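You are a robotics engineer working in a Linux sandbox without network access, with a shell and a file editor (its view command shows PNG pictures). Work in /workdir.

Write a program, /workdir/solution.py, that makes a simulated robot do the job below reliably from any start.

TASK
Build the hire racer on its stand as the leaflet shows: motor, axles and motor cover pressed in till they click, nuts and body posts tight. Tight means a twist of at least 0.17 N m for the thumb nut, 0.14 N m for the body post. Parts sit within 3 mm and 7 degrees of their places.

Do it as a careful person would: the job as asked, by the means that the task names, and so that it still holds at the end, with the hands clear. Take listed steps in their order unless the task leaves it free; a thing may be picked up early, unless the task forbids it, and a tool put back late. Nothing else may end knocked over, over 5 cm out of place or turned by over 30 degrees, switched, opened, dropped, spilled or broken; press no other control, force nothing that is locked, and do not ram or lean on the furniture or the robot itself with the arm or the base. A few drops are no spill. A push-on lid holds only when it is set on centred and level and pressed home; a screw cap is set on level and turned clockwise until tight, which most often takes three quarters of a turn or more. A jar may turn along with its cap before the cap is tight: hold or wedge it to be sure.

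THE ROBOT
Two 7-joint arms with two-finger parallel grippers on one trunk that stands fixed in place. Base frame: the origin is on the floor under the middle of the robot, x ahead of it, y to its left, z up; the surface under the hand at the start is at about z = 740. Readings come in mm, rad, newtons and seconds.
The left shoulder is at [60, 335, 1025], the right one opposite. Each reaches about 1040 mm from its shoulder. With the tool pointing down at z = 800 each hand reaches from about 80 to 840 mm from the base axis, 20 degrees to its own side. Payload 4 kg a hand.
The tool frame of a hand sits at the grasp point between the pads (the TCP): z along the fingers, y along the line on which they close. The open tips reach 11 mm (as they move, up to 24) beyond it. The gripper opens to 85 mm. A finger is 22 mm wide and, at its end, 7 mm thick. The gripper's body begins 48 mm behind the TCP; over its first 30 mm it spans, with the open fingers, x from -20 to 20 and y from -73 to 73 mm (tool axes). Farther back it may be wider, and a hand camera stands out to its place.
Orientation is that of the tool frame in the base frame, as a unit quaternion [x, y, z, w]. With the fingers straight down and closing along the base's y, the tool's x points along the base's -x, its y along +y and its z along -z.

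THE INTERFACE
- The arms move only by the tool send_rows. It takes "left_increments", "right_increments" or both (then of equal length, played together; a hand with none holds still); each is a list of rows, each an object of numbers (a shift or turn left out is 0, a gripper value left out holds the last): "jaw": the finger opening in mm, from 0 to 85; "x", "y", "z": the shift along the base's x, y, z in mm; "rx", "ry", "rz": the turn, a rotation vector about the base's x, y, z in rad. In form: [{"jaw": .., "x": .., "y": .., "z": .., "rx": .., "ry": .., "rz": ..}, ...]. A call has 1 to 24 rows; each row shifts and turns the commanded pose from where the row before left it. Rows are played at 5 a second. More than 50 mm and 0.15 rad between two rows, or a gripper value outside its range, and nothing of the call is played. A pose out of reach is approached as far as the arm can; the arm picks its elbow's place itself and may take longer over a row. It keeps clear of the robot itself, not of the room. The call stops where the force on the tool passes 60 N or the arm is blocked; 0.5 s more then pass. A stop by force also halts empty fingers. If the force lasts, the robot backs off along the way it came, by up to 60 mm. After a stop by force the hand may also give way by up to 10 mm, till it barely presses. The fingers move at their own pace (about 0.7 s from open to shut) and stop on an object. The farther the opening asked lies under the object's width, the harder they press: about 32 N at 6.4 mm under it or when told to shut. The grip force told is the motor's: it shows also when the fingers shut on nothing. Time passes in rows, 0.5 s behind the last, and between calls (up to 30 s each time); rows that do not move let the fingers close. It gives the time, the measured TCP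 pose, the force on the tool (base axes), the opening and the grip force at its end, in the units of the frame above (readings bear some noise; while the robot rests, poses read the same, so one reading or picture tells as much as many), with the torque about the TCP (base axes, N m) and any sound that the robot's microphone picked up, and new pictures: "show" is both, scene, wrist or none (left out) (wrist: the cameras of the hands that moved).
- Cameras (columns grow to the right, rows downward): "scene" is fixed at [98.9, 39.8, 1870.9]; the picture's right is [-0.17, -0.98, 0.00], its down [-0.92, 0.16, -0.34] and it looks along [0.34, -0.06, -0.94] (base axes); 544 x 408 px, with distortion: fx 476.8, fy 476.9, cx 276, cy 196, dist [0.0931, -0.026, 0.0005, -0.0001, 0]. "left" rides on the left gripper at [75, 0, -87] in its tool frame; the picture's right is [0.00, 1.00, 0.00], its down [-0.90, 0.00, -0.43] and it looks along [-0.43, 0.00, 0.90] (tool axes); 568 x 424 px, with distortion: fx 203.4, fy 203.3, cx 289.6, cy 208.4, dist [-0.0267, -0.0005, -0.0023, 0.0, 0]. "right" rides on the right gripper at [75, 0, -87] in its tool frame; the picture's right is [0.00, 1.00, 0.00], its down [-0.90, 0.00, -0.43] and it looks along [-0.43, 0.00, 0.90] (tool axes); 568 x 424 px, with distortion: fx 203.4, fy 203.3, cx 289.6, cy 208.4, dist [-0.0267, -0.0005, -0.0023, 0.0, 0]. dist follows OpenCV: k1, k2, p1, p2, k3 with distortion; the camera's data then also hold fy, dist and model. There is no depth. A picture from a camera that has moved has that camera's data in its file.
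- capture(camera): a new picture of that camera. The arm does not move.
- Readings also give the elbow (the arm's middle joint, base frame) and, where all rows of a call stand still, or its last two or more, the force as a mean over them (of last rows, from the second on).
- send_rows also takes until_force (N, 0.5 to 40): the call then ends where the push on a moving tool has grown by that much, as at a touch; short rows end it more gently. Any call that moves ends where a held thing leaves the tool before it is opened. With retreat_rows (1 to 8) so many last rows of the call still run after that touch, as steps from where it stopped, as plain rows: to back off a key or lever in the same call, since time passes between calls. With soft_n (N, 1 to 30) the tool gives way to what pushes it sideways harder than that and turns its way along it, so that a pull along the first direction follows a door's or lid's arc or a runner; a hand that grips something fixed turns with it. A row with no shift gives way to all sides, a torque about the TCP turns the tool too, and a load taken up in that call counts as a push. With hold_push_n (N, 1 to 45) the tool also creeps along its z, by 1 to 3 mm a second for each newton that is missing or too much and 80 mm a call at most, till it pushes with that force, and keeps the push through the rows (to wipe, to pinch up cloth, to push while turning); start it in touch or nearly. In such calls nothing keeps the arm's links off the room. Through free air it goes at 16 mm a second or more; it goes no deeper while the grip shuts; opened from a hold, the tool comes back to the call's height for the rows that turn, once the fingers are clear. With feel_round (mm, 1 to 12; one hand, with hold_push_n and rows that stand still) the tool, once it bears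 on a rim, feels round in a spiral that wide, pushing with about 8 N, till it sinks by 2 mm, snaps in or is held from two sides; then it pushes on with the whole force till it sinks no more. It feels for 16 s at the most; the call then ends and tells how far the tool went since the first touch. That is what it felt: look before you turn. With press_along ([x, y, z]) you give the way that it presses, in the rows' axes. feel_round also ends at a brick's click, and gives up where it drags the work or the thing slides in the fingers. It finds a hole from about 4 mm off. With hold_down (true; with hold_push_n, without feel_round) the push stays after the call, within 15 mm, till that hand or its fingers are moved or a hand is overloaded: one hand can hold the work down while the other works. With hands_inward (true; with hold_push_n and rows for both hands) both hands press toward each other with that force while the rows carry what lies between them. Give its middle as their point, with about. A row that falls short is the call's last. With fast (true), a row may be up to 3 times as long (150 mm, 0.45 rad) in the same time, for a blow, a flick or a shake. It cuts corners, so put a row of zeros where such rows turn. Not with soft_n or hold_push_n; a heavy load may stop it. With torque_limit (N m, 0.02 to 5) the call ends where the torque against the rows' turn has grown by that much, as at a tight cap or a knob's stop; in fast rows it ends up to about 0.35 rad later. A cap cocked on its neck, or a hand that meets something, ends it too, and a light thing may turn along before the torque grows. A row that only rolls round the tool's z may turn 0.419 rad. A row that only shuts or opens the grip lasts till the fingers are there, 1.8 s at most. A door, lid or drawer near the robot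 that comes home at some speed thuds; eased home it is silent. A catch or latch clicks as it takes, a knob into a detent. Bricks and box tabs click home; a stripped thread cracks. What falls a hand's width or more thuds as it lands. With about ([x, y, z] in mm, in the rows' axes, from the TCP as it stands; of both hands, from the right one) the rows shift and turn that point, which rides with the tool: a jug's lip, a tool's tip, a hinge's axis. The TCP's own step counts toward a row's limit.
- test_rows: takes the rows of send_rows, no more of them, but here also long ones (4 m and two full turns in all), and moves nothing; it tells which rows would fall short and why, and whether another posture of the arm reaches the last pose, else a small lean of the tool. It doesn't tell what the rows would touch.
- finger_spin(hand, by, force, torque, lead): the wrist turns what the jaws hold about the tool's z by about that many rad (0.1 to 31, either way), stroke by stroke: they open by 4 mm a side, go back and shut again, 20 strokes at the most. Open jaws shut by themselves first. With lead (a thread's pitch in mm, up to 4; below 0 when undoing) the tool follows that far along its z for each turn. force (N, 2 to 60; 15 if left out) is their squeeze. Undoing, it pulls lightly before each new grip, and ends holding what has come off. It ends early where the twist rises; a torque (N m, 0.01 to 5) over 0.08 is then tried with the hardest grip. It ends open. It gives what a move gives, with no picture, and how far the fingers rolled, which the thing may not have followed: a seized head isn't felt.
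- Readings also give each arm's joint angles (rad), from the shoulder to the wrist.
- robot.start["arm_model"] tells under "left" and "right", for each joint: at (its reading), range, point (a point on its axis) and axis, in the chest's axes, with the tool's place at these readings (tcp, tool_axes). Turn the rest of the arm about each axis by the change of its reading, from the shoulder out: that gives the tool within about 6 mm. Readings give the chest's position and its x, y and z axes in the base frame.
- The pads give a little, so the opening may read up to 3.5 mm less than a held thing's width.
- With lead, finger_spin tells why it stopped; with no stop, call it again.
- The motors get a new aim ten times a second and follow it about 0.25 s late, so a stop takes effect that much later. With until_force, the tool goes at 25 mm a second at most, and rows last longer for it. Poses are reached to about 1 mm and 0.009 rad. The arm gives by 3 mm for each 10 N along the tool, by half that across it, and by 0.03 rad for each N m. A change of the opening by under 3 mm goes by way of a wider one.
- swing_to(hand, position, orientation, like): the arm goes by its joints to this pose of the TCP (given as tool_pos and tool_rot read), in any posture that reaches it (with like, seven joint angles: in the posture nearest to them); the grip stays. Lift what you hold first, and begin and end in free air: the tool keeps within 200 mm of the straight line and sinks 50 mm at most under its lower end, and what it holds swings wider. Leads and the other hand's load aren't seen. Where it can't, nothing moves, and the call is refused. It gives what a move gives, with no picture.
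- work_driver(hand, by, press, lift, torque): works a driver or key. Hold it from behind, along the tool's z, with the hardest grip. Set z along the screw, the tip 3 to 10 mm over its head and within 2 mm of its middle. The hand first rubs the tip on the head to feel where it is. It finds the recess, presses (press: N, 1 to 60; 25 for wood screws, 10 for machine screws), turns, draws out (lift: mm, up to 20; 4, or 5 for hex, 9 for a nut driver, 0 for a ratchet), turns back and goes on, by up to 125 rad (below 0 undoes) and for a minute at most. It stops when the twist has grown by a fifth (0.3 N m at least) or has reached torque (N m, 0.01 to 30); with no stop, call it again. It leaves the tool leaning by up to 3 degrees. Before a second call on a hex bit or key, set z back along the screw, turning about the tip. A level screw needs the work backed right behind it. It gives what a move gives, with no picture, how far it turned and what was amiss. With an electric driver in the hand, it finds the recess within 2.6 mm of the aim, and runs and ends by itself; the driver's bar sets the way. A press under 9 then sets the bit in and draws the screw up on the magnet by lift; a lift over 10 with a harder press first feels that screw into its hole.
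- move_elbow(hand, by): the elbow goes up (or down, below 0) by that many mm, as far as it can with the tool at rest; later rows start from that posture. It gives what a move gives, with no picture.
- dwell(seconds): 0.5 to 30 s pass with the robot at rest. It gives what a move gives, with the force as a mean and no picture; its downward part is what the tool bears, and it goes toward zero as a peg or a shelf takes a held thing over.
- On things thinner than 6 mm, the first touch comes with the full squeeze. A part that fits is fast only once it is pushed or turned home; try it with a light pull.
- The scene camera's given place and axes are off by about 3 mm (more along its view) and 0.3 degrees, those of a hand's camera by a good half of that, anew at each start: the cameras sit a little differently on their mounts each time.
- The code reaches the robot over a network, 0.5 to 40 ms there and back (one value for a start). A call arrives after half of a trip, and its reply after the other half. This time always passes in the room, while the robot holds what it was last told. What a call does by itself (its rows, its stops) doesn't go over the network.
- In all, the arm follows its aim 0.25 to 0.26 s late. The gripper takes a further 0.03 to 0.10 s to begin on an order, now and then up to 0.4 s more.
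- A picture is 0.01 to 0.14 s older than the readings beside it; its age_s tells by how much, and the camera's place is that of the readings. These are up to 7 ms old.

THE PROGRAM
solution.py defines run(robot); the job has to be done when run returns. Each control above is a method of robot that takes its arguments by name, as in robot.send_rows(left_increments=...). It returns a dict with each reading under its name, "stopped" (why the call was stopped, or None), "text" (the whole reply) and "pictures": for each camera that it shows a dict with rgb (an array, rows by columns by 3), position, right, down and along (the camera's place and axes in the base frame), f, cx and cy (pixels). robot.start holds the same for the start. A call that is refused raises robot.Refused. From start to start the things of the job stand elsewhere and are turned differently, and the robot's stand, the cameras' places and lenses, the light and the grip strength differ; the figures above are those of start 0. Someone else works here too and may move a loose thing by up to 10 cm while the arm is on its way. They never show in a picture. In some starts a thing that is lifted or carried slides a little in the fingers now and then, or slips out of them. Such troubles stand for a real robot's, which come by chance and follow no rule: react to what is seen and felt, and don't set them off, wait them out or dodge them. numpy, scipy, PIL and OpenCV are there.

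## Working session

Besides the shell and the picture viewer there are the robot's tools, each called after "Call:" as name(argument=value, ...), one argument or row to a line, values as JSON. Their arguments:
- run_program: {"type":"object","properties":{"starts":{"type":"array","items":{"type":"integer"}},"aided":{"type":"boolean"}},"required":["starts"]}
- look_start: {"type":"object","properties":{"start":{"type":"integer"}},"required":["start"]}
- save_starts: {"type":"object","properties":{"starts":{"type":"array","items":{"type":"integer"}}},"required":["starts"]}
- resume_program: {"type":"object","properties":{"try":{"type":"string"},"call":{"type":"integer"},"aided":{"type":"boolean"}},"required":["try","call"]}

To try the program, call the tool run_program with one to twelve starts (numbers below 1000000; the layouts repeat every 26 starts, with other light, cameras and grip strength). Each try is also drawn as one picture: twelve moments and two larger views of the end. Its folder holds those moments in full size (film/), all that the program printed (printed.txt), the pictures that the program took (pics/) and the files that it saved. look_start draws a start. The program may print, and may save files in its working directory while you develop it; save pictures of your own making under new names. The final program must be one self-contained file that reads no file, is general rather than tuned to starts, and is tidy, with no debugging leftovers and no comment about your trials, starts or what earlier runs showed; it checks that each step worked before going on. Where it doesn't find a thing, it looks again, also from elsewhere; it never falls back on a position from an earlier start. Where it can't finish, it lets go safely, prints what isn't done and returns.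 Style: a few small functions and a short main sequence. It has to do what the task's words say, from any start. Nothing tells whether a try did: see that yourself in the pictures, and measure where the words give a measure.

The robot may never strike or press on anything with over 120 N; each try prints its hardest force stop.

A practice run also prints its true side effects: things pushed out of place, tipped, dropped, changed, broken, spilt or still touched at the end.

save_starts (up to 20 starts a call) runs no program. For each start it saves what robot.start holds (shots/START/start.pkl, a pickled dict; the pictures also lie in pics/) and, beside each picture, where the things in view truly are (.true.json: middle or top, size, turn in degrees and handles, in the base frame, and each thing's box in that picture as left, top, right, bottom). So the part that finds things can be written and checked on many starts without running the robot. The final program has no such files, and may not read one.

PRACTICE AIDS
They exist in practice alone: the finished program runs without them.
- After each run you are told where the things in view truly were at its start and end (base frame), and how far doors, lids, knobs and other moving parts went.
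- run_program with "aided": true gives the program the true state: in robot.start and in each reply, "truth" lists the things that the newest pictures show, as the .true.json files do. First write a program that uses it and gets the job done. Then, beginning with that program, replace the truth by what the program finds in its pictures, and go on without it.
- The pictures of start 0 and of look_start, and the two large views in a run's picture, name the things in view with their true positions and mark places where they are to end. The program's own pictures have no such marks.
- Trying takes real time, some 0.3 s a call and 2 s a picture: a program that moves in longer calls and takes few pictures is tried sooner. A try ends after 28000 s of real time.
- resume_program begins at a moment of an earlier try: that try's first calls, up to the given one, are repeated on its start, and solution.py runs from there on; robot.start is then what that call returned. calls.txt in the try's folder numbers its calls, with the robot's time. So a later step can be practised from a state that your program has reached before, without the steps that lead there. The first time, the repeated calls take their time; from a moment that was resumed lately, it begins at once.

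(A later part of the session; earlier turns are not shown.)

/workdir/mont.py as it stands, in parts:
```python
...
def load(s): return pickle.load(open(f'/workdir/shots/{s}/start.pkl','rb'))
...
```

```bash
cd /workdir && cat src/60_grasp.py src/25_kit.py
```

```text
# ---------------------------------------------------------------- picking up and putting down

Grasp = namedtuple("Grasp", "hand thing tool grip width opening end")
LEANS = np.radians([0, 12, -12, 22, -22, 32, -32, 45, -45, 60, -60, 75, -75, 90, -90, 120, -120])


class Hold:
    """A thing in the fingers: their opening, its pose in the tool frame, and its outline as the camera saw it."""

    def __init__(self, thing, width, at, seen):
        self.thing, self.width, self.at, self.seen = thing, width, at, seen


def pinched(tool, at, grip, width):
    """Where a part at that pose lies in the tool frame once the fingers have centred it and set it square."""
    shift, turn = gap(np.eye(4), inverse(tool @ pad(width)) @ at @ grip)
    return pad(width) @ pose(shift * (1, 0, 1), turn * (0, 1, 0)) @ inverse(grip)


def opening_at(bench, tool, width, thing):
    """The opening that leaves the fingers most room at this pose, and that room."""
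    best = (width + 6, -np.inf)
    for margin in (8, 5.5, 3.5, 2.2):
        if best[1] < margin - 1:
            room = bench.room(moved(tool, [(gripper(round(width + 2 * margin)), np.eye(4))]), thing, margin - 1)
            best = max(best, (width + 2 * margin, room), key=lambda option: option[1])
    return best


def pinches(thing, leaning):
    """Every way to take the thing: a first cost, the tool's pose, the pads' pose on the part and the width."""
    part = thing.part
    yaws = np.arange(0, WHOLE, ROUND if part.period == ROUND else HALF)
    for (rank, (closing, width, point)), yaw in itertools.product(enumerate(part.pinches), yaws):
        for lean, roll in itertools.product(LEANS, (0, 0.15, -0.15, 0.27, -0.27)) if leaning else [(0, 0)]:
            grip = level(*point, closing + yaw) @ DOWN @ pose(turn=EY * lean)
            tool = thing.at @ grip @ pose(turn=EX * roll) @ inverse(pad(width))
            if tool[2, 2] < -0.45 and abs(tool[2, 1]) < 0.45 and not (roll and part.period == ROUND):
                sunk = TABLE + 2 - lowest(moved(tool, [(gripper(round(width)), np.eye(4))]))
                if sunk < 5:
                    cost = 1.5 * rank + 6 * np.arccos(min(1, -tool[2, 2])) + 20 * abs(roll)
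                    yield cost, shifted(tool, UP * max(0, sunk)), grip, width


def room_to_leave(bench, tool, width, thing):
    """The room for the fingers at this pose, both while they hold the thing and once they have opened."""
    return min(opening_at(bench, tool, width, thing)[1], bench.room(moved(tool, [(gripper(round(width)), np.eye(4))]), thing, 3))


def end_cost(bench, hand, thing, held, width, end):
    """The cost of leaving a held thing at that pose."""
    tool = end @ inverse(held)
    strain = hand.strain(tool) + (np.inf if tool[2, 2] > -0.45 else 0)
    if np.isinf(strain):
        return strain
    room = room_to_leave(bench, tool, width, thing)
    return np.inf if room < -1 else strain + max(0, 3 - room)


def plan_grasp(bench, thing, ends, leaning=False):
    """The easiest grasp from which the same hand can leave the thing at one of these poses, or None."""
    options = [(cost + hand.strain(tool) + 2 * (hand is not bench.hand), hand, tool, grip, width)
               for cost, tool, grip, width in pinches(thing, leaning) for hand in bench.hands]
    best, best_cost = None, np.inf
    for cost, hand, tool, grip, width in sorted(options, key=lambda option: option[0]):
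        if cost >= best_cost:
            break
        held = pinched(tool, thing.at, grip, width)
        reached = sorted((end for end in ends if np.isfinite(hand.strain(end @ inverse(held)))),
                         key=lambda end: abs(hand.wrist(end @ inverse(held)) - hand.wrist(tool)))
        if not reached:
            continue
        opening, room = opening_at(bench, tool, width, thing)
        fingers = hand.fingers(opening)
        if room < 1 or any(bench.room(moved(tool @ pose((0, 0, -back)), fingers), thing, 1) < 1 for back in (15, 30, 50)) \
                or clearance(moved(tool, fingers), [(thing.part.shape, thing.at)], 0.5) < 0:
            continue
        cost += 1.5 * max(0, 5 - room)
        for end in reached[:6]:
            total = cost + end_cost(bench, hand, thing, held, width, end) if cost < best_cost else np.inf
            if total < best_cost - 0.5:
                best, best_cost = Grasp(hand, thing, tool, grip, width, opening, end), total
    return best


def plan_direct(bench, thing):
    """A grasp that takes the thing straight to its seat: only from lying true, and with the hand upright."""
    seats = [spun(bench.car @ pose(thing.place), turn) for turn in np.arange(0, WHOLE, thing.part.period)]
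    if thing.part is AERIAL:
        return plan_grasp(bench, thing, seats) or plan_grasp(bench, thing, seats, leaning=True)
    if thing.at[2, 2] > 0.9 and apart(flattened(thing.part, thing.at), thing.at) < 1:
        return plan_grasp(bench, thing, seats)
    return None


def good_places(bench, thing):
    """Lists of poses, each at one free place, from which the thing can go straight to its seat."""
    was, taken = thing.at, bench.scene(thing) + [(step[1].shape, bench.car @ pose(step[2])) for step in STEPS]
    for spot in bench.free_places(thing.part, [was, bench.car @ pose(thing.place)]):
        poses = []
        for at in (spun(spot, yaw_of(bench.car) + turn) for turn in np.arange(0, WHOLE, HALF / 4)):
            if clearance([(thing.part.shape, at)], taken, 32) >= 32:
                thing.at = at
                poses += [at] if (poses and thing.part.period == ROUND) or plan_direct(bench, thing) else []
                thing.at = was
        if poses:
            yield poses


def plan_aside(bench, thing):
    """A grasp, with the hand leaning if need be, that takes the thing to a better place."""
    for poses in itertools.islice(good_places(bench, thing), 0, 30, 3):
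        grasp = plan_grasp(bench, thing, poses, leaning=True)
        if grasp:
            return grasp
    seek(bench, thing)
    raise Trouble(f"there is no way to take the {thing.part.name}")


def close_views(bench, hand, tool, count, jaw=None):
    """Pictures of what the fingers would hold at this pose."""
    offsets = [(-60, 20, -65), (-10, -20, -70), (-60, -20, -65), (-10, 20, -70), (25, 0, -80), (-30, 0, -120), (0, 0, -100), (0, 0, -150)]
    poses = [at for at in (tool @ pose(offset) for offset in offsets)
             if hand.stretch(at) < ARM + 3 and bench.room(moved(at, hand.fingers(jaw))) >= 12]
    views = []
    for at in poses[:count]:
        bench.travel(hand, at, jaw if not views else None)
        views.append(hand.look())
    return views


def confirm(bench, grasp):
    """Look at the thing from close by, and seek it if it has gone. True if it was about where expected."""
    thing, was = grasp.thing, grasp.thing.at
    views, others = close_views(bench, grasp.hand, grasp.tool, 2, grasp.opening), bench.scene(thing)
    found = [refine(views, thing.part, spun(was, turn), others) for turn in np.arange(0, thing.part.period, HALF / 2)]
    thing.at, share = max(found, key=lambda option: option[1] + 0.03 * (option is found[0]))
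    if share < 0.42:
        thing.at = was
        seek(bench, thing)
    return share >= 0.42 and np.linalg.norm(gap(was, thing.at)[0]) < 15


def way_in(bench, tool, bodies, thing):
    """The nearest pose back along the fingers where these bodies on the tool stand free."""
    poses = [tool @ pose((0, 0, -back)) for back in (30, 45, 60, 75, 90)]
    return next((at for at in poses if bench.room(moved(at, bodies), thing, 8) >= 8), poses[-1])


def reach_in(bench, hand, tool, opening, thing=None):
    """Bring the open fingers gently down round something."""
    above = way_in(bench, tool, hand.fingers(opening), thing)
    bench.travel(hand, above, opening)
    hand.settle(above, 1.5)
    hand.go(tool, 5, until_force=5)
    if apart(hand.at, tool) > 4:
        hand.go(above, 10)
        raise Trouble("the fingers met something on their way down")
    hand.settle(tool)


def way_out(bench, hand):
    """The level shift that frees a held part from under the chassis or from beside something else."""
    thing = hand.hold.thing
    bodies, scene = moved(hand.at, [(thing.part.shape, hand.hold.at)]), bench.scene(thing)

    def room(shift, heights):
        return min(clearance(moved(pose(shift + UP * height), bodies), scene, 3) for height in heights)

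    ways = [np.array((np.cos(angle), np.sin(angle), 0)) for angle in np.arange(0, WHOLE, HALF / 6)]
    shifts = [np.zeros(3)] + [way * length for length in (4, 8, 14, 22, 32) for way in ways]
    tight = min(2, room(shifts[0], [3]) - 0.5)
    return next((shift for shift in shifts if room(shift, range(12, 60, 6)) >= 2.5 and room(shift / 2, [3]) >= tight
                 and room(shift, [3]) >= tight and bench.room(moved(shifted(hand.at, shift + 3 * UP), hand.fingers()), thing) > 0.5), shifts[0])


def pick_up(bench, grasp):
    hand, thing = grasp.hand, grasp.thing
    reach_in(bench, hand, grasp.tool, grasp.opening, thing)
    hand.jaw(0)
    if abs(hand.width - grasp.width) > 3.5:
        thing.sure = False
        raise Trouble(f"the fingers missed the {thing.part.name}")
    view = hand.look()
    held = pinched(view.tool, thing.at, grasp.grip, grasp.width)
    hand.hold = Hold(thing, hand.width, held, as_seen(view, thing.part.shape, view.tool @ held, bench.scene(thing)))
    thing.sure = False
    shift = np.zeros(3) if thing.part is AERIAL else way_out(bench, hand)
    if shift.any():
        hand.go(shifted(hand.at, 3 * UP), 3)
        hand.go(shifted(hand.at, shift), 5, until_force=6)
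    if hand.go(hand.within_reach(shifted(hand.at, 30 * UP)), 5, until_force=10):
        raise Trouble(f"the {thing.part.name} caught on something")


def follow_aerial(hold, view, pivot):
    """The aerial's sides show no slide, so go by where its green begins and ends."""
    def near_side(at, heights):
        return view.project(apply(view.tool @ at, np.outer(heights, UP)) + 2.3 * view.tool[:3, 0])

    def slid(step):
        return hold.at @ pivot @ pose(turn=EY * step[1] / 10) @ pose(UP * step[0] * 10) @ inverse(pivot)

    pixels = near_side(hold.at, np.arange(-60, 125, 0.25))
    red, green, blue = cv2.blur(view.sample(pixels + np.outer((-0.7, 0, 0.7), (1, 0))[:, None]).mean(0), (1, 5)).T
    surplus = green - np.maximum(red, blue)
    nearby = maximum_filter1d(surplus * (surplus > 0.3 * (green + 5)), 49)
    rows = pixels[(nearby > 0) & (surplus > nearby / 2), 1]
    if not len(rows):
        raise Trouble("the aerial doesn't show in the fingers")

    def residuals(step):
        return near_side(slid(step), (0.5, 97))[:, 1] - rows[[0, -1]]

    if (np.abs(residuals((0, 0))) > (1.5, 4)).any():
        found = least_squares(residuals, (0, 0)).x
        if np.abs(found).max() > 5:
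            raise Trouble("the aerial has shifted in the fingers")
        hold.at = slid(found)


def follow_slide(hold, view, others):
    """Compare the held part with its picture at the grip, and take up any slide or tipping between the pads."""
    at, pivot = view.tool @ hold.at, inverse(hold.at) @ pad(hold.width)
    if hold.thing.part is AERIAL:
        return follow_aerial(hold, view, pivot)

    def trial(slide, tip):
        start = at @ pivot @ pose(UP * slide, EY * tip) @ inverse(pivot)
        found, share = fit([view], hold.seen, start, (1.5, 0.3, 4, 0.005, 0.08, 0.005), others, (4, 2, 1.5), pivot)
        shift, turn = gap(np.eye(4), inverse(at @ pivot) @ found @ pivot)
        return share - 0.02 * np.linalg.norm((shift[0], shift[2] / (3 if shift[2] > 0 else 1), turn[1] * 20)), found

    still = fit([view], hold.seen, at, (0.1, 0.3, 0.1, 0.003, 0.001, 0.003), others, (1.5,), pivot)[1]
    if still < 0.7:
        share, found = max((trial(*start) for start in itertools.product((0, 4, 8), (0, 0.1, -0.1, 0.22, -0.22))), key=lambda t: t[0])
        if max(share, still) < 0.3:
            raise Trouble(f"the {hold.thing.part.name} has shifted in the fingers")
        if share > still + 0.1:
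            hold.at = inverse(view.tool) @ found


def let_go(bench, hand):
    """Open the fingers as far as there is room, and draw them back."""
    hold, hand.hold = hand.hold, None
    hand.jaw(min(85, opening_at(bench, hand.at, hand.width, hold and hold.thing)[0]))
    hand.go(hand.within_reach(hand.at @ pose((0, 0, -50))), 15)


def put_down(bench, hand, place):
    hold, thing = hand.hold, hand.hold.thing
    bench.travel(hand, shifted(place, 30 * UP) @ inverse(hold.at))
    try:
        follow_slide(hold, hand.look(), bench.scene())
    except Trouble:
        hand.hold = hold if hand.width > 1 else None
    tool = place @ inverse(hold.at)
    hand.go(shifted(tool, 15 * UP))
    hand.go(shifted(tool, -5 * UP), 2, until_force=4)
    thing.at = flattened(thing.part, hand.at @ hold.at)
    let_go(bench, hand)
    thing.sure = True


def set_aside(bench, thing):
    grasp = plan_aside(bench, thing)
    pick_up(bench, grasp)
    put_down(bench, grasp.hand, grasp.end)


def in_the_way(bench, thing, part, place):
    """Whether the part would meet the thing on its way into its seat, or shut it in once there."""
    room = clearance([(part.shape, bench.car @ pose(place))], [(thing.part.shape, thing.at)], 30)
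    if room < 8 or room >= 30:
        return room < 8
    bench.built.append((part.shape, pose(place)))
    grasp = plan_direct(bench, thing)
    bench.built.pop()
    return grasp is None or grasp.opening < grasp.width + 10


def make_room(bench, part, place):
    for thing in bench.things * 2:
        if thing.sure and thing.part is not part and in_the_way(bench, thing, part, place):
            if confirm(bench, plan_aside(bench, thing)):
                set_aside(bench, thing)


def fetch(bench, part, place):
    """Get such a part into a hand that can take it to its seat, by way of a better place if need be."""
    make_room(bench, part, place)
    things = [thing for thing in bench.things if thing.part is part]
    for thing in things:
        thing.place = place
    for _ in range(10):
        thing = min(things, key=lambda thing: (not thing.sure, not (thing.sure and plan_direct(bench, thing))))
        if not thing.sure:
            seek(bench, thing)
        elif confirm(bench, plan_direct(bench, thing) or plan_aside(bench, thing)):
            grasp = plan_direct(bench, thing)
            if grasp:
                pick_up(bench, grasp)
                return grasp.hand, pose(place, UP * (yaw_of(grasp.end) - yaw_of(bench.car)))
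            set_aside(bench, thing)
    raise Trouble(f"the {part.name} couldn't be fetched")


# ---------------------------------------------------------------- the kit (car axes: x forward, y left, z up)

CARBON, WOOD, BLUE = (0.33, 0.33, 0.36), (0.95, 0.78, 0.55), (0.18, 0.42, 0.90)
GREY, STEEL, WHITE = (0.62, 0.62, 0.64), (0.68, 0.69, 0.71), (1.10, 1.10, 1.10)
DARK, TYRE, BLACK = (0.26, 0.27, 0.29), (0.22, 0.23, 0.25), (0.12, 0.12, 0.12)
SLATE, PALE, BRASS = (0.38, 0.39, 0.42), (0.80, 0.80, 0.80), (0.75, 0.58, 0.22)
RED, ORANGE, YELLOW = (0.95, 0.28, 0.22), (1.05, 0.51, 0.22), (0.95, 0.79, 0.30)
GREEN, TEAL, PURPLE = (0.42, 0.74, 0.30), (0.28, 0.62, 0.64), (0.48, 0.34, 0.66)
DECK, PLANK = 33.0, 8.0
SIDES = (1, -1)


def mirrored(half):
    return half + [(x, -y) for x, y in half[::-1]]


def rounded(dx, dy):
    return mirrored([(-dx / 2, dy / 2 - 2), (2 - dx / 2, dy / 2), (dx / 2 - 2, dy / 2), (dx / 2, dy / 2 - 2)])


def hole(x, y, diameter, z, colour):
    return rod(x, y, diameter, z, z + 0.02, colour)


def casing(dx, dy, height, colour):
    """A box that narrows to its foot."""
    foot, body = block(0, 0, dx - 3, dy - 3, 0, height, colour), block(0, 0, dx, dy, 5, height - 0.7, colour)
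    return [Solid(foot.low, body.low, colour), body]


def chassis_solids():
    plates = ([(-165, 31), (-90, 31)], [(-90, 31), (-74, 66), (-26, 66), (-16, 56)], [(-16, 56), (81, 56), (92, 35)],
              [(92, 35), (126, 35)], [(126, 35), (134, 49), (165, 41)])
    solids = [prism(mirrored(half), DECK - 3, DECK, CARBON) for half in plates]
    solids += [block(-110, 0, 20, 44, DECK, DECK + 0.6, GREY),
               rod(60, -43, 13, DECK, 50.5, GREY), hole(60, -43, 5.7, 50.5, BLACK)]
    for s in SIDES:
        walls = [(-163, -154.5, 71.5), (-154.5, -139.5, 46.3)]
        walls += [(-139.5, -92, 71.5)] if s > 0 else [(-139.5, -113.7, 71.5), (-113.7, -106.3, 47.7), (-106.3, -92, 71.5)]
        solids += [block((a + b) / 2, s * 29.1, b - a, 3.9, DECK, top, BLUE) for a, b, top in walls]
        solids += [block(-110 + t * 20.4, s * 19, 2.5, 10, DECK, 53.6, GREY) for t in SIDES]
        solids += [rod(-127, s * 29.2, 4, 71.5, 77.7, STEEL), rod(148, s * 30, 6, DECK, 62.5, STEEL),
                   rod(-50, s * 59.5, 8.4, DECK, 56, BLUE), rod(-50, s * 59.5, 5, 56, 74, STEEL),
                   rod(108, s * 24, 10.6, DECK, 45, BLUE), rod(108, s * 24, 5, 45, 59.8, STEEL)]
    for x, y, dx, dy, arm in ((-50, 0, 48, 97, 7), (16, 29, 37, 33, 7), (16, -31, 35, 25, 6.5),
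                              (62, 43, 22, 17, 4.5), (72, 0, 21, 41, 6.5)):
        for s, t in itertools.product(SIDES, SIDES):
            solids += [block(x + s * (dx + 3) / 2, y + t * (dy - arm) / 2, 3, arm, DECK, 40.3, GREY),
                       block(x + s * (dx - arm) / 2, y + t * (dy + 3) / 2, arm, 3, DECK, 40.3, GREY)]
    return solids


def wheels(diameter, inner, outer):
    return [solid for s in SIDES for solid in (roller(diameter, s * inner, s * outer, TYRE),
                                               roller(40, s * (inner - 0.02), s * (outer + 0.02), (0.45, 0.45, 0.44)))]


CHASSIS = Shape(chassis_solids(), 2.0)
STAND = Shape([block(0, 0, 356, 86, 0, PLANK, WOOD)] + [block(32, s * 60.5, 88, 8, 0, DECK + 0.5, WOOD) for s in SIDES]
              + [block(s * 169.5, 0, 8, 48, PLANK, DECK - 0.5, WOOD) for s in SIDES], 2.0)
LEAN = np.radians(28)
LEAFLET = Shape([Solid(*(np.array([(0, y, 0), (305 * np.sin(LEAN), y, 305 * np.cos(LEAN)), (170, y, 0)])
                         for y in (-212, 212)), WHITE)], 4.0)

# period: the turn after which a part is the same; pinches: (yaw of the closing line, width, point between the pads);
# catch: for a part that clicks, the height over its seat below which it lies in the mouth of its catch
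Part = namedtuple("Part", "name shape period pinches catch")
ALONG, ACROSS = np.pi / 2, 0.0


def part(name, period, solids, pinches=(), catch=None):
    return Part(name, Shape(solids), period, pinches, catch)


JIG = part("chassis on its stand", WHOLE, STAND.solids + CHASSIS.solids)
SOCKET = pose((-78, 0, PLANK))
RACK = part("rack", WHOLE, [block(0, 0, 178, 48, 0, PLANK, WOOD), rod(0, 0, 13, 0, 18, (0.7, 0.56, 0.38)).moved(SOCKET)])
BATTERY = part("battery", HALF, casing(47, 96, 25, (0.50, 0.52, 0.57)), [(ALONG, 47, (0, y, 15)) for y in (0, 15, -15)])
MOTOR = part("motor", WHOLE,
             [roller(35.5, s * 16.3, s * 26, (0.18, 0.19, 0.24)) for s in SIDES]
             + [roller(35.4, -16.3, 16.3, STEEL), roller(4, -37.5, -26, GREY), roller(19, -44.5, -37.5, BRASS)],
             [(ALONG, 35.5, (0, y, -3)) for y in (0, -12, 10)], catch=24)
REAR_AXLE = part("rear axle", WHOLE,
                 wheels(55, 55.2, 98.5) + [roller(12, -13.8, 13.8, BLUE), roller(5.6, -55, 55, TYRE), roller(52.6, -44, -38, PALE)]
                 + [roller(12.5, s * 26.4, s * 31.8, STEEL) for s in SIDES] + [roller(16.5, s * 31.8, s * 34.6, BLUE) for s in SIDES],
                 [(ALONG, 12, (0, 0, -2))], catch=18.5)
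COVER = part("motor cover", HALF,
             [prism(rounded(62, 71), 0, 3, BLUE), block(0, 0, 26, 14, 3, 16, BLUE)] + [hole(0, s * 29.3, 4.6, 3, GREY) for s in SIDES],
             [(ACROSS, 16, (0, 0, 9.5)), (ALONG, 26, (0, 0, 9.5))], catch=4.5)
RECEIVER = part("receiver", HALF, casing(34, 24, 16, TEAL), [(ALONG, 34, (0, 0, 13.5)), (ACROSS, 24, (0, 0, 10))])
CONTROLLER = part("speed controller", HALF, casing(36, 32, 20, (0.92, 0.36, 0.35)), [(ALONG, 36, (0, 0, 14)), (ACROSS, 32, (0, 0, 14))])
TRANSPONDER = part("transponder", HALF, casing(21, 16, 15, YELLOW), [(ACROSS, 16, (0, 0, 13.5)), (ALONG, 21, (0, 0, 9))])
SERVO = part("servo", WHOLE, casing(20, 40, 26, PURPLE) + [rod(0, -9, 18.6, 28, 32, WHITE)],
             [(ALONG, 20, (0, 0, 17)), (ACROSS, 40, (0, 0, 17))])
BRACE = part("battery brace", HALF,
             [prism(rounded(18, 136), 0, 4, SLATE), block(0, 0, 12, 46, 4, 14, SLATE)] + [hole(0, s * 59.6, 6, 4, GREY) for s in SIDES],
             [(ALONG, 12, (0, y, 10)) for y in (0, 10, -10, 20, -20)] + [(ACROSS, 46, (0, 0, 10))])
NUT = part("thumb nut", ROUND, [rod(0, 0, 23.6, 3, 14, RED), rod(0, 0, 14, 0, 3, RED), hole(0, 0, 5.2, 14, (0.35, 0.05, 0.05))],
           [(0, 24, (0, 0, 9.5))])
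FRONT_AXLE = part("front axle", HALF,
                  wheels(51, 70, 96.3) + [block(0, 0, 16, 132, -5.8, 5.8, (0.70, 0.72, 0.79))]
                  + [hole(0, s * 24, 5.6, 5.8, DARK) for s in SIDES],
                  [(ALONG, 16, (0, y, 0)) for y in (0, 15, -15)], catch=10)
BUMPER = part("bumper", WHOLE,
              [prism(mirrored([(-18, 64), (6, 64), (17.3, 50), (23.5, 24)]), 0, 20, ORANGE)]
              + [hole(0, s * 30, 7, 20, (0.45, 0.14, 0.02)) for s in SIDES],
              [(ALONG, 41.5, (2.75, y, 15.5)) for y in (0, 15, -15)])
POST = part("body post", ROUND, [rod(0, 0, 19.4, 0, 18, DARK), rod(0, 0, 7, 18, 62, DARK), rod(0, 0, 18.8, 48, 50, DARK)],
            [(0, 19.4, (0, 0, z)) for z in (9.5, 14)])
AERIAL = part("aerial", ROUND, [rod(0, 0, 4.6, 0, 98, GREEN), rod(0, 0, 6, 98, 110, BLACK)], [(0, 4.6, (0, 0, 60))])
AERIAL_SLIDE = 28.0  # how far it can slide in the fingers till its cap stops it

# the biggest things first, as they are sought in this order
KIT = (REAR_AXLE, FRONT_AXLE, BATTERY, BUMPER, COVER, MOTOR, BRACE, CONTROLLER, SERVO, RECEIVER, TRANSPONDER,
       NUT, NUT, POST, POST, AERIAL)


def pad(width):
    """The place between the pads, 5 mm behind their tips, in the tool frame; the tips advance as the fingers close."""
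    return pose((0, 0, np.sqrt(57.5 ** 2 - (width / 2 - 5.5) ** 2) - 38))


@functools.lru_cache(maxsize=None)
def gripper(width):
    """The hand with its camera and wrist, in the tool frame."""
    tip, y = pad(width)[2, 3] + 5, width / 2
    solids = [block(0, 0, 74, 84, -135, -62, BLACK), block(0, 0, 40, 60, -62, -48, BLACK),
              block(72, 0, 72, 56, -130, -74, BLACK), rod(0, 0, 96, -360, -135, BLACK)]
    for s in SIDES:
        finger = block(0, s * (y + 3.5), 22, 7, tip - 38, tip, BLACK)
        back = block(0, s * (y + 8), 15, 2, tip - 20, tip - 8, BLACK)
        heel = block(0, s * (y + 15), 27, 28, tip - 56, tip - 42, BLACK)
        knuckle = block(0, s * (32 + y / 5), 40, 62, -95, -78, BLACK)
        solids += [finger, Solid(heel.high, back.high, BLACK), heel, Solid(knuckle.high, heel.low, BLACK)]
    return Shape(solids, 4.0)
```

```bash
cd /workdir && cat src/dbg.py src/dbg_run.py; cat lg.sh ins.sh; ls runs; grep -m3 -n "mean force" -r runs/*020*/printed.txt runs/*020*/calls.txt 2>/dev/null | cut -c1-400 | head
```

```text
# ---- development only
import pickle, time, traceback, os, builtins
LOG = open("log.txt", "w")
def log(*a): builtins.print(*a, file=LOG, flush=True)
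def fmt(a): return "[" + " ".join(f"{v:.1f}" for v in np.r_[a[:3, 3], np.degrees(Rotation.from_matrix(a[:3, :3]).as_rotvec())]) + "]"
def tfmt(a): return "[" + " ".join(f"{v:.1f}" for v in np.r_[a[:3, 3], np.degrees(yaw_of(a @ DOWN)), np.degrees(np.arccos(min(1, -a[2, 2])))]) + "]"
NAMES = {id(p.shape): p.name for p in KIT + (RACK, JIG)}; NAMES[id(CHASSIS)] = "chassis"
SHOTS, G = [], dict(call=0, t=0, truth=[], quiet=0, bench=None, tag="")
SKIP = ("_tool_pos", "_tool_rot", "_contact_force", "_moment", "_gripper_", "_joint angles", "_elbow", "chest ", "t: ", "joints allow", "_mean force", "truth")

class Spy:
    def __init__(self, robot):
        self.robot, self.start, self.Refused = robot, robot.start, robot.Refused
    def __getattr__(self, name):
        def call(**k):
            G["call"] += 1
            r = getattr(self.robot, name)(**k)
            G["t"] = r.get("t", G["t"])
            if r.get("truth"): G["truth"] = r["truth"]
            if name != "capture":
                s = k.get("hand") or ("left" if "left_increments" in k else "right")
                rows = k.get(s + "_increments", [])
                opts = {a: b for a, b in k.items() if "increments" not in a and a not in ("hand", "like", "orientation", "press_along")}
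                extra = " | ".join(l for l in r["text"].split("\n") if not any(x in l[:24] for x in SKIP)).split("; the commanded pose now")[0]
                at = pose(r[s + "_tool_pos"], Rotation.from_quat(r[s + "_tool_rot"]).as_matrix())
                total = [round(sum(row.get(a, 0) for row in rows), 1 if len(a) == 1 else 2) for a in ("x", "y", "z", "rz")]
                jaw = [row["jaw"] for row in rows if "jaw" in row]
                log(f"    . {G['call']} t={G['t']:.0f} {s[0]} {name if not rows else str(len(rows)) + 'r'} {total} {jaw or ''} {opts or ''} -> {tfmt(at)} F={r[s+'_contact_force']} M={r[s+'_moment']} w={r[s+'_gripper_width']} g={r[s+'_gripper_force']} q7={r[s+'_joint angles'][6]:.2f} {extra[:300]}".replace(", ", " "))
            return r
        return call

_look = Hand.look
def _look2(self):
    v = _look(self)
    SHOTS.append(dict(call=G["call"], at=v.at.copy(), tool=v.tool, lens=v.lens, dist=v.dist, width=self.width, side=self.side, t=G["t"], tag=G["tag"], truth=G["truth"],
                      held=self.hold and (self.hold.thing.part.name, self.hold.at.copy()), car=G["bench"] and G["bench"].car))
    log(f"    look {len(SHOTS) - 1} call {G['call']}")
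    return v
Hand.look = _look2

TRUE = {"battery": ("short battery", 0), "servo": ("steering servo", 180), "speed controller": ("speed controller", 0), "receiver": ("radio receiver", 0),
        "transponder": ("lap transponder", 0), "battery brace": ("battery brace", 90), "bumper": ("foam bumper", -90), "aerial": ("aerial tube", 0),
        "motor": ("electric motor", 180), "rear axle": ("rear axle", 180), "front axle": ("front axle", 0), "motor cover": ("motor cover", 0),
        "thumb nut": ("thumb nut", 0), "body post": ("body post", 0)}
def err(part, at):
    T = G["truth"]; T = T.get("things", []) if isinstance(T, dict) else T
    T = [t for t in T if t["name"] == TRUE[part.name][0]]
    if not T: return "truth:none"
    c = apply(at, part.shape.middle)
    t = min(T, key=lambda t: np.linalg.norm(c - t["centre"]))
    yaw = np.degrees(wrap(yaw_of(at) - np.radians(t["yaw"] + TRUE[part.name][1]), part.period)) if part.period > 1 else 0
    return f"err={np.round(c - t['centre'], 1).tolist()} yaw {yaw:.1f} truetilt {t['tilt']}".replace(", ", " ")

def hook(name, after=None, quiet=False, before=None):
    f = globals()[name]
    def g(*a, **k):
        state = before(*a, **k) if before else None
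        G["quiet"] += quiet; t0 = time.process_time()
        try: r = f(*a, **k)
        finally: G["quiet"] -= quiet
        if after:
            text = after(r, state, *a, **k)
            if text: log(f"  {name} ({time.process_time() - t0:.1f}s): {text}")
        return r
    globals()[name] = g

def plain(bench):
    return dict(car=bench.car, leaflet=bench.leaflet, table=bench.table.solids[0].low, strangers=[x.solids[0].low for x, _ in bench.strangers],
                fixed=[at for _, at in bench.fixed], built=[(NAMES[id(s)], at) for s, at in bench.built], hand=bench.hands.index(bench.hand),
                things=[(t.part.name, t.at, t.sure) for t in bench.things], mounts=[h.mount for h in bench.hands], ats=[h.at for h in bench.hands], call=G["call"])
def restore(bench, d):
    parts = {p.name: p for p in KIT}
    bench.car, bench.leaflet = d["car"], d["leaflet"]
    bench.table = Shape([prism(d["table"][:, :2], TABLE - 1, TABLE, BARE)], 100)
    bench.strangers = [(Shape([prism(o[:, :2], TABLE, TABLE + 80, GREY)], 4.0), np.eye(4)) for o in d["strangers"]]
    bench.fixed = list(zip((STAND, RACK.shape), d["fixed"])); bench.built = [(parts[n].shape, at) for n, at in d["built"]]
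    bench.hand = bench.hands[d["hand"]]; bench.things = []
    for n, at, sure in d["things"]:
        t = Thing(parts[n]); t.at, t.sure = at, sure; bench.things.append(t)
    for h, m in zip(bench.hands, d["mounts"]): h.mount = m

RESUME = None
STOP_AT = None
TORQUE_TEST = True
class Stop(Exception): pass
STATES = {}
def dump(): pickle.dump(dict(shots=SHOTS, states=STATES), open("shots.pkl", "wb"))
def gfmt(g): return g and f"{g.hand.side} tool {tfmt(g.tool)} wrist {g.hand.wrist(g.tool):.1f} w {g.width} open {g.opening} end {fmt(g.end)}"
hook("fit", lambda r, s, views, shape, at, *a, **k: not G["quiet"] and f"{NAMES.get(id(shape), 'seen')} share {r[1]:.2f} moved {fmt(inverse(at) @ r[0])}")
hook("take_stock", lambda r, s, b, w: f"car {fmt(b.car)} leaflet {fmt(b.leaflet)} rack {fmt(b.fixed[1][1])} strangers {[x.middle[:2].round().tolist() for x, _ in b.strangers]}\n    "
     + "\n    ".join(f"{t.part.name} {t.sure and fmt(t.at)}" for t in b.things), True)
hook("calibrate", lambda r, s, b, h, e: f"{h.side} mount {fmt(inverse(MOUNT) @ h.mount)} car {fmt(b.car)}")
hook("seek", lambda r, s, b, t: f"{t.part.name} {fmt(t.at)} {err(t.part, t.at)}", True)
hook("confirm", lambda r, s, b, g: f"{r} {g.thing.part.name} {fmt(g.thing.at)} {err(g.thing.part, g.thing.at)}")
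hook("pick_up", lambda r, s, b, g: f"width {g.hand.width} marks {np.isfinite(g.hand.hold.seen.marks[:, 0]).sum()}", before=lambda b, g: log("  GRASP", gfmt(g)))
hook("follow_slide", lambda r, s, hold, view, o: f"moved {fmt(inverse(s) @ hold.at)} {err(hold.thing.part, view.tool @ hold.at)}", before=lambda hold, *a: hold.at)
hook("follow_car", lambda r, s, b, *a: fmt(b.car))
hook("is_seated", lambda r, s, b, h, part, tool, seat, *a: f"{r} seat {err(part, b.car @ seat)}")
hook("height_over", lambda r, s, *a: f"{r:.1f}")
hook("plan_aside", lambda r, s, *a: gfmt(r))
hook("recover", before=lambda b: log("  RECOVER", b.hand.hold and b.hand.hold.thing.part.name))
_init = Trouble.__init__
def _trouble(self, text):
    _init(self, text); log(f"TROUBLE t={G['t']:.0f} call {G['call']}: {text}")
Trouble.__init__ = _trouble
def _step(bench, action, part, place, *more):
    k = len(STATES) + (RESUME[1] if RESUME else 0)
    STATES[k] = plain(bench); G["tag"] = f"{k} {part.name}"; dump()
    if k == STOP_AT: raise Stop
    log(f"STEP {k} {action.__name__} {part.name} t={G['t']:.0f} call {G['call']} cpu {time.process_time():.0f}")
hook("persist", before=_step)
_persist, COUNT = persist, itertools.count()
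def persist(*a):
    if not RESUME or next(COUNT) >= RESUME[1]: _persist(*a)
_ready = get_ready
def get_ready(bench):
    G["bench"] = bench
    if not RESUME: return _ready(bench)
    d = pickle.load(open(f"/workdir/runs/{RESUME[0]}/shots.pkl", "rb"))["states"][RESUME[1]]
    restore(bench, d); G["call"] = d["call"]
def torque_test(bench):
    for part, place, t in ((NUT, NEAR_NUT, .18), (NUT, FAR_NUT, .18), (POST, NEAR_POST, .15), (POST, FAR_POST, .15)):
        hand = min(bench.hands, key=lambda hand: hand.strain(wound_back(bench, hand, part, place)) + (hand is not bench.hand))
        start = wound_back(bench, hand, part, place)
        reach_in(bench, hand, hand.upright(start[:3, 3], 0), part.pinches[0][1] + 12)
        hand.jaw(0); a = yaw_of(hand.at @ DOWN)
        stopped = hand.turn(.5, .02, torque_limit=t)
        log(f"TORQUE {part.name} {place} turned {wrap(a - yaw_of(hand.at @ DOWN)):.2f} {stopped}")
        let_go(bench, hand)
    bench.travel(bench.hand, bench.hand.home)
_run = run
def run(robot):
    try:
        _run(Spy(robot))
        if TORQUE_TEST and not G["bench"].things: torque_test(G["bench"])
    except Stop: pass
    except Exception:
        log("CRASH " + traceback.format_exc()); print(traceback.format_exc()[-600:])
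    log(f"END t={G['t']:.0f} call {G['call']} cpu {time.process_time():.0f}"); dump()
#!/bin/bash
# lg.sh run step [step_end] : compact log
awk -v a="^STEP $2 " -v b="^STEP ${3:-$(($2+1))} " '$0~a{f=1} $0~b{f=0} f' runs/$1/log.txt | grep -v "^    l" | sed 's/ M=\[[^]]*\]//; s/stopped in row/STOP/; s/(right hand)//; s/(left hand)//; s/: the force on the tool changed.*//; s/ q7=[^ ]*//; s/ ([0-9.]*s)//; s/^ *\.* *//; s/  */ /g; s/until_force/uf/; s/hold_push_n/push/; s/torque_limit/tl/'"; s/'//g" | cut -c1-190
#!/bin/bash
./lg.sh $1 $2 $3 | grep -E "^(STEP|TROUBLE|GRASP|RECOVER|follow_slide|follow_car|height_over|is_seated|seek|plan_aside)|uf: 3|push|heard" | sed 's/ truetilt/ tt/; s/^\([0-9]*\) t=[0-9]* /\1 /; s/ stops so far.*60 N//; s/ w=[^ ]* g=[^ ]*//; s/moved \[[-0. ]*\] //; s/ 740.0 0.0 0.0//' | cut -c1-135
002_start1
004_start0
005_start0
006_start0
007_start0
008_start0
009_start0
009_start1
009_start10
009_start11
009_start2
009_start3
009_start4
009_start5
009_start6
009_start7
009_start8
009_start9
010_start0
010_start26
010_start52
011_start0
012_start0
013_start0
014_start0
015_start0
015_start13
015_start14
015_start2
016_start2
017_start38
017_start39
017_start40
017_start41
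017_start42
017_start43
017_start44
017_start45
017_start46
017_start47
017_start48
017_start49
018_start65
018_start66
018_start69
018_start76
019_start64
019_start73
019_start74
019_start91
020_start64
020_start73
020_start74
020_start91
```

```bash
cd /workdir && python3 -c "
import pickle
d=pickle.load(open('shots/0/start.pkl','rb')); print(list(d.keys()))
"; ls runs/020_start64; grep -c . runs/020_start64/calls.txt; sed -n 100,104p runs/020_start64/calls.txt | cut -c1-600; grep -rl "mean force" runs/0* 2>/dev/null | head; cat exp3.py
```

```text
['stopped', 'text', 't', 'left_tool_pos', 'left_tool_rot', 'left_contact_force', 'left_moment', 'left_gripper_width', 'left_gripper_force', 'left_joint angles', 'left_elbow', 'right_tool_pos', 'right_tool_rot', 'right_contact_force', 'right_moment', 'right_gripper_width', 'right_gripper_force', 'right_joint angles', 'right_elbow', 'chest position', 'chest axes', 'pictures', 'arm_model']
calls.txt
film
film.png
log.txt
pics
printed.txt
shots.pkl
solution.py
322
100 174.1 s capture
101 175.2 s send_rows
102 175.9 s send_rows
103 177.4 s send_rows
104 179.6 s send_rows
runs/007_start0/printed.txt
runs/008_start0/printed.txt
runs/009_start0/solution.py
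runs/009_start1/solution.py
runs/009_start10/solution.py
runs/009_start11/solution.py
runs/009_start2/solution.py
runs/009_start3/solution.py
runs/009_start4/solution.py
runs/009_start5/solution.py

def run(robot):
    robot = Spy(robot); bench = G["bench"] = Bench(robot)
    get_ready(bench)
    x = round(bench.car[0, 3] / 50) * 50, round(bench.car[1, 3] / 50) * 50
    offs = [(0, 1.8), (1.4, -1.4), (-1.8, 0), (0, -2.6), (-0.9, 0.9)]
    for k, part in enumerate(PICK[x]):
      try:
        place = next(s[2] for s in STEPS if s[1] is part)
        hand, seat = fetch(bench, part, place)
        hold, shape = hand.hold, part.shape; hand.sounds = []
        entry = next((height for height in range(50, 0, -1) if clearance([(shape, bench.car @ shifted(seat, UP * height))], bench.racer(), 3) < 3), 0)
        hover = entry + 18 + AERIAL_SLIDE * (part is AERIAL)
        def aim(height, probe=(0, 0)): return bench.car @ shifted(seat, (*probe, height)) @ inverse(hold.at)
        def where(): return fmt(inverse(bench.car @ seat) @ hand.at @ hold.at)
        mine = offs[int(x[0] / 50) % 5:] + offs[:int(x[0] / 50) % 5]
        for n, probe in enumerate(mine):
            bench.travel(hand, aim(hover))
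            view = hand.look(); was = hold.at
            follow_slide(hold, view, bench.scene())
            follow_car(bench, view, [(shape, view.tool @ hold.at)] + [body for body in bench.scene() if body[0] is not CHASSIS])
            log(f"TRIAL {part.name} {probe} slid {fmt(inverse(was) @ hold.at)} {err(part, view.tool @ hold.at)} car {fmt(bench.car)}")
            for height in (entry + 5, entry + 1): hand.go(aim(height, probe), 10)
            hand.go(aim(-3, probe), 1.5, until_force=3)
            h0 = height_over(bench, hand, seat); log(f"  touch {where()}")
            if h0 > (part.catch or 4.5 + 2 * (part in (NUT, POST))):
                hand.push(8, 3, feel_round=3); log(f"  at {where()}")
            if any("snap" in s for s in hand.sounds): log("SNAPPED"); break
            if n < len(mine) - 1: hand.go(shifted(hand.at, UP * (hover - height_over(bench, hand, seat))), 5)
        thing, tool = hold.thing, hand.at
        if height_over(bench, hand, seat) > 6.5:
            empty_hand(bench); continue
        thing.at = bench.car @ seat; let_go(bench, hand); thing.sure = True
        log("SEATED", is_seated(bench, hand, part, tool, seat, (1.5, 1.5, 1.5, 0.04, 0.04, 0.03)))
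        record(bench, thing, seat)
      except Exception:
        log(traceback.format_exc())
        try: recover(bench)
        except Exception: log(traceback.format_exc())
    pickle.dump(dict(shots=SHOTS, states={}), open("shots.pkl", "wb"))
PICK = {(450, 0): (COVER, BRACE, FRONT_AXLE, AERIAL), (600, -50): (COVER, FRONT_AXLE, BUMPER, POST), (500, 0): (COVER, NUT, FRONT_AXLE, AERIAL), (400, -50): (COVER, TRANSPONDER, BRACE, FRONT_AXLE)}
```

```bash
cd /workdir && cat src/10_geometry.py | head -80; grep -n "^STEP" runs/020_start*/log.txt | cut -c1-120
```

```text
import copy
import functools
import itertools
from collections import namedtuple

import cv2
import numpy as np
from scipy.ndimage import maximum_filter1d
from scipy.optimize import least_squares
from scipy.spatial.transform import Rotation

TABLE = 740.0
EX, EY, UP = np.eye(3)
ROUND, HALF, WHOLE = np.pi / 12, np.pi, 2 * np.pi


# ---------------------------------------------------------------- poses (4 x 4, mm)

def unit(v):
    v = np.asarray(v, float)
    return v / np.linalg.norm(v, axis=-1, keepdims=True)


def pose(position=(0, 0, 0), turn=(0, 0, 0)):
    """A pose from a position and a rotation vector or matrix."""
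    out = np.eye(4)
    turn = np.asarray(turn, float)
    out[:3, :3] = turn if turn.ndim == 2 else Rotation.from_rotvec(turn).as_matrix()
    out[:3, 3] = position
    return out


def level(x, y, z, yaw=0.0):
    return pose((x, y, z), UP * yaw)


def shifted(at, by):
    return pose(by) @ at


def spun(at, angle):
    """The pose turned about the upright through its origin."""
    return pose(at[:3, 3], level(0, 0, 0, angle)[:3, :3] @ at[:3, :3])


def apply(at, points):
    return np.asarray(points, float) @ at[:3, :3].T + at[:3, 3]


def inverse(at):
    return pose(-at[:3, :3].T @ at[:3, 3], at[:3, :3].T)


def gap(a, b):
    """The shift and the turn, in base axes, that lead from pose a to pose b."""
    return b[:3, 3] - a[:3, 3], Rotation.from_matrix(b[:3, :3] @ a[:3, :3].T).as_rotvec()


def apart(a, b):
    """How far two poses are apart in mm, with 0.01 rad taken for 1 mm."""
    shift, turn = gap(a, b)
    return max(np.linalg.norm(shift), 100 * np.linalg.norm(turn))


def towards(a, b, share):
    shift, turn = gap(a, b)
    return pose(a[:3, 3] + shift * share, pose(turn=turn * share)[:3, :3] @ a[:3, :3])


def yaw_of(at):
    return np.arctan2(at[1, 0] - at[0, 1], at[0, 0] + at[1, 1])


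def wrap(angle, period=2 * np.pi):
    return (angle + period / 2) % period - period / 2


# ---------------------------------------------------------------- shapes

class Solid:
```

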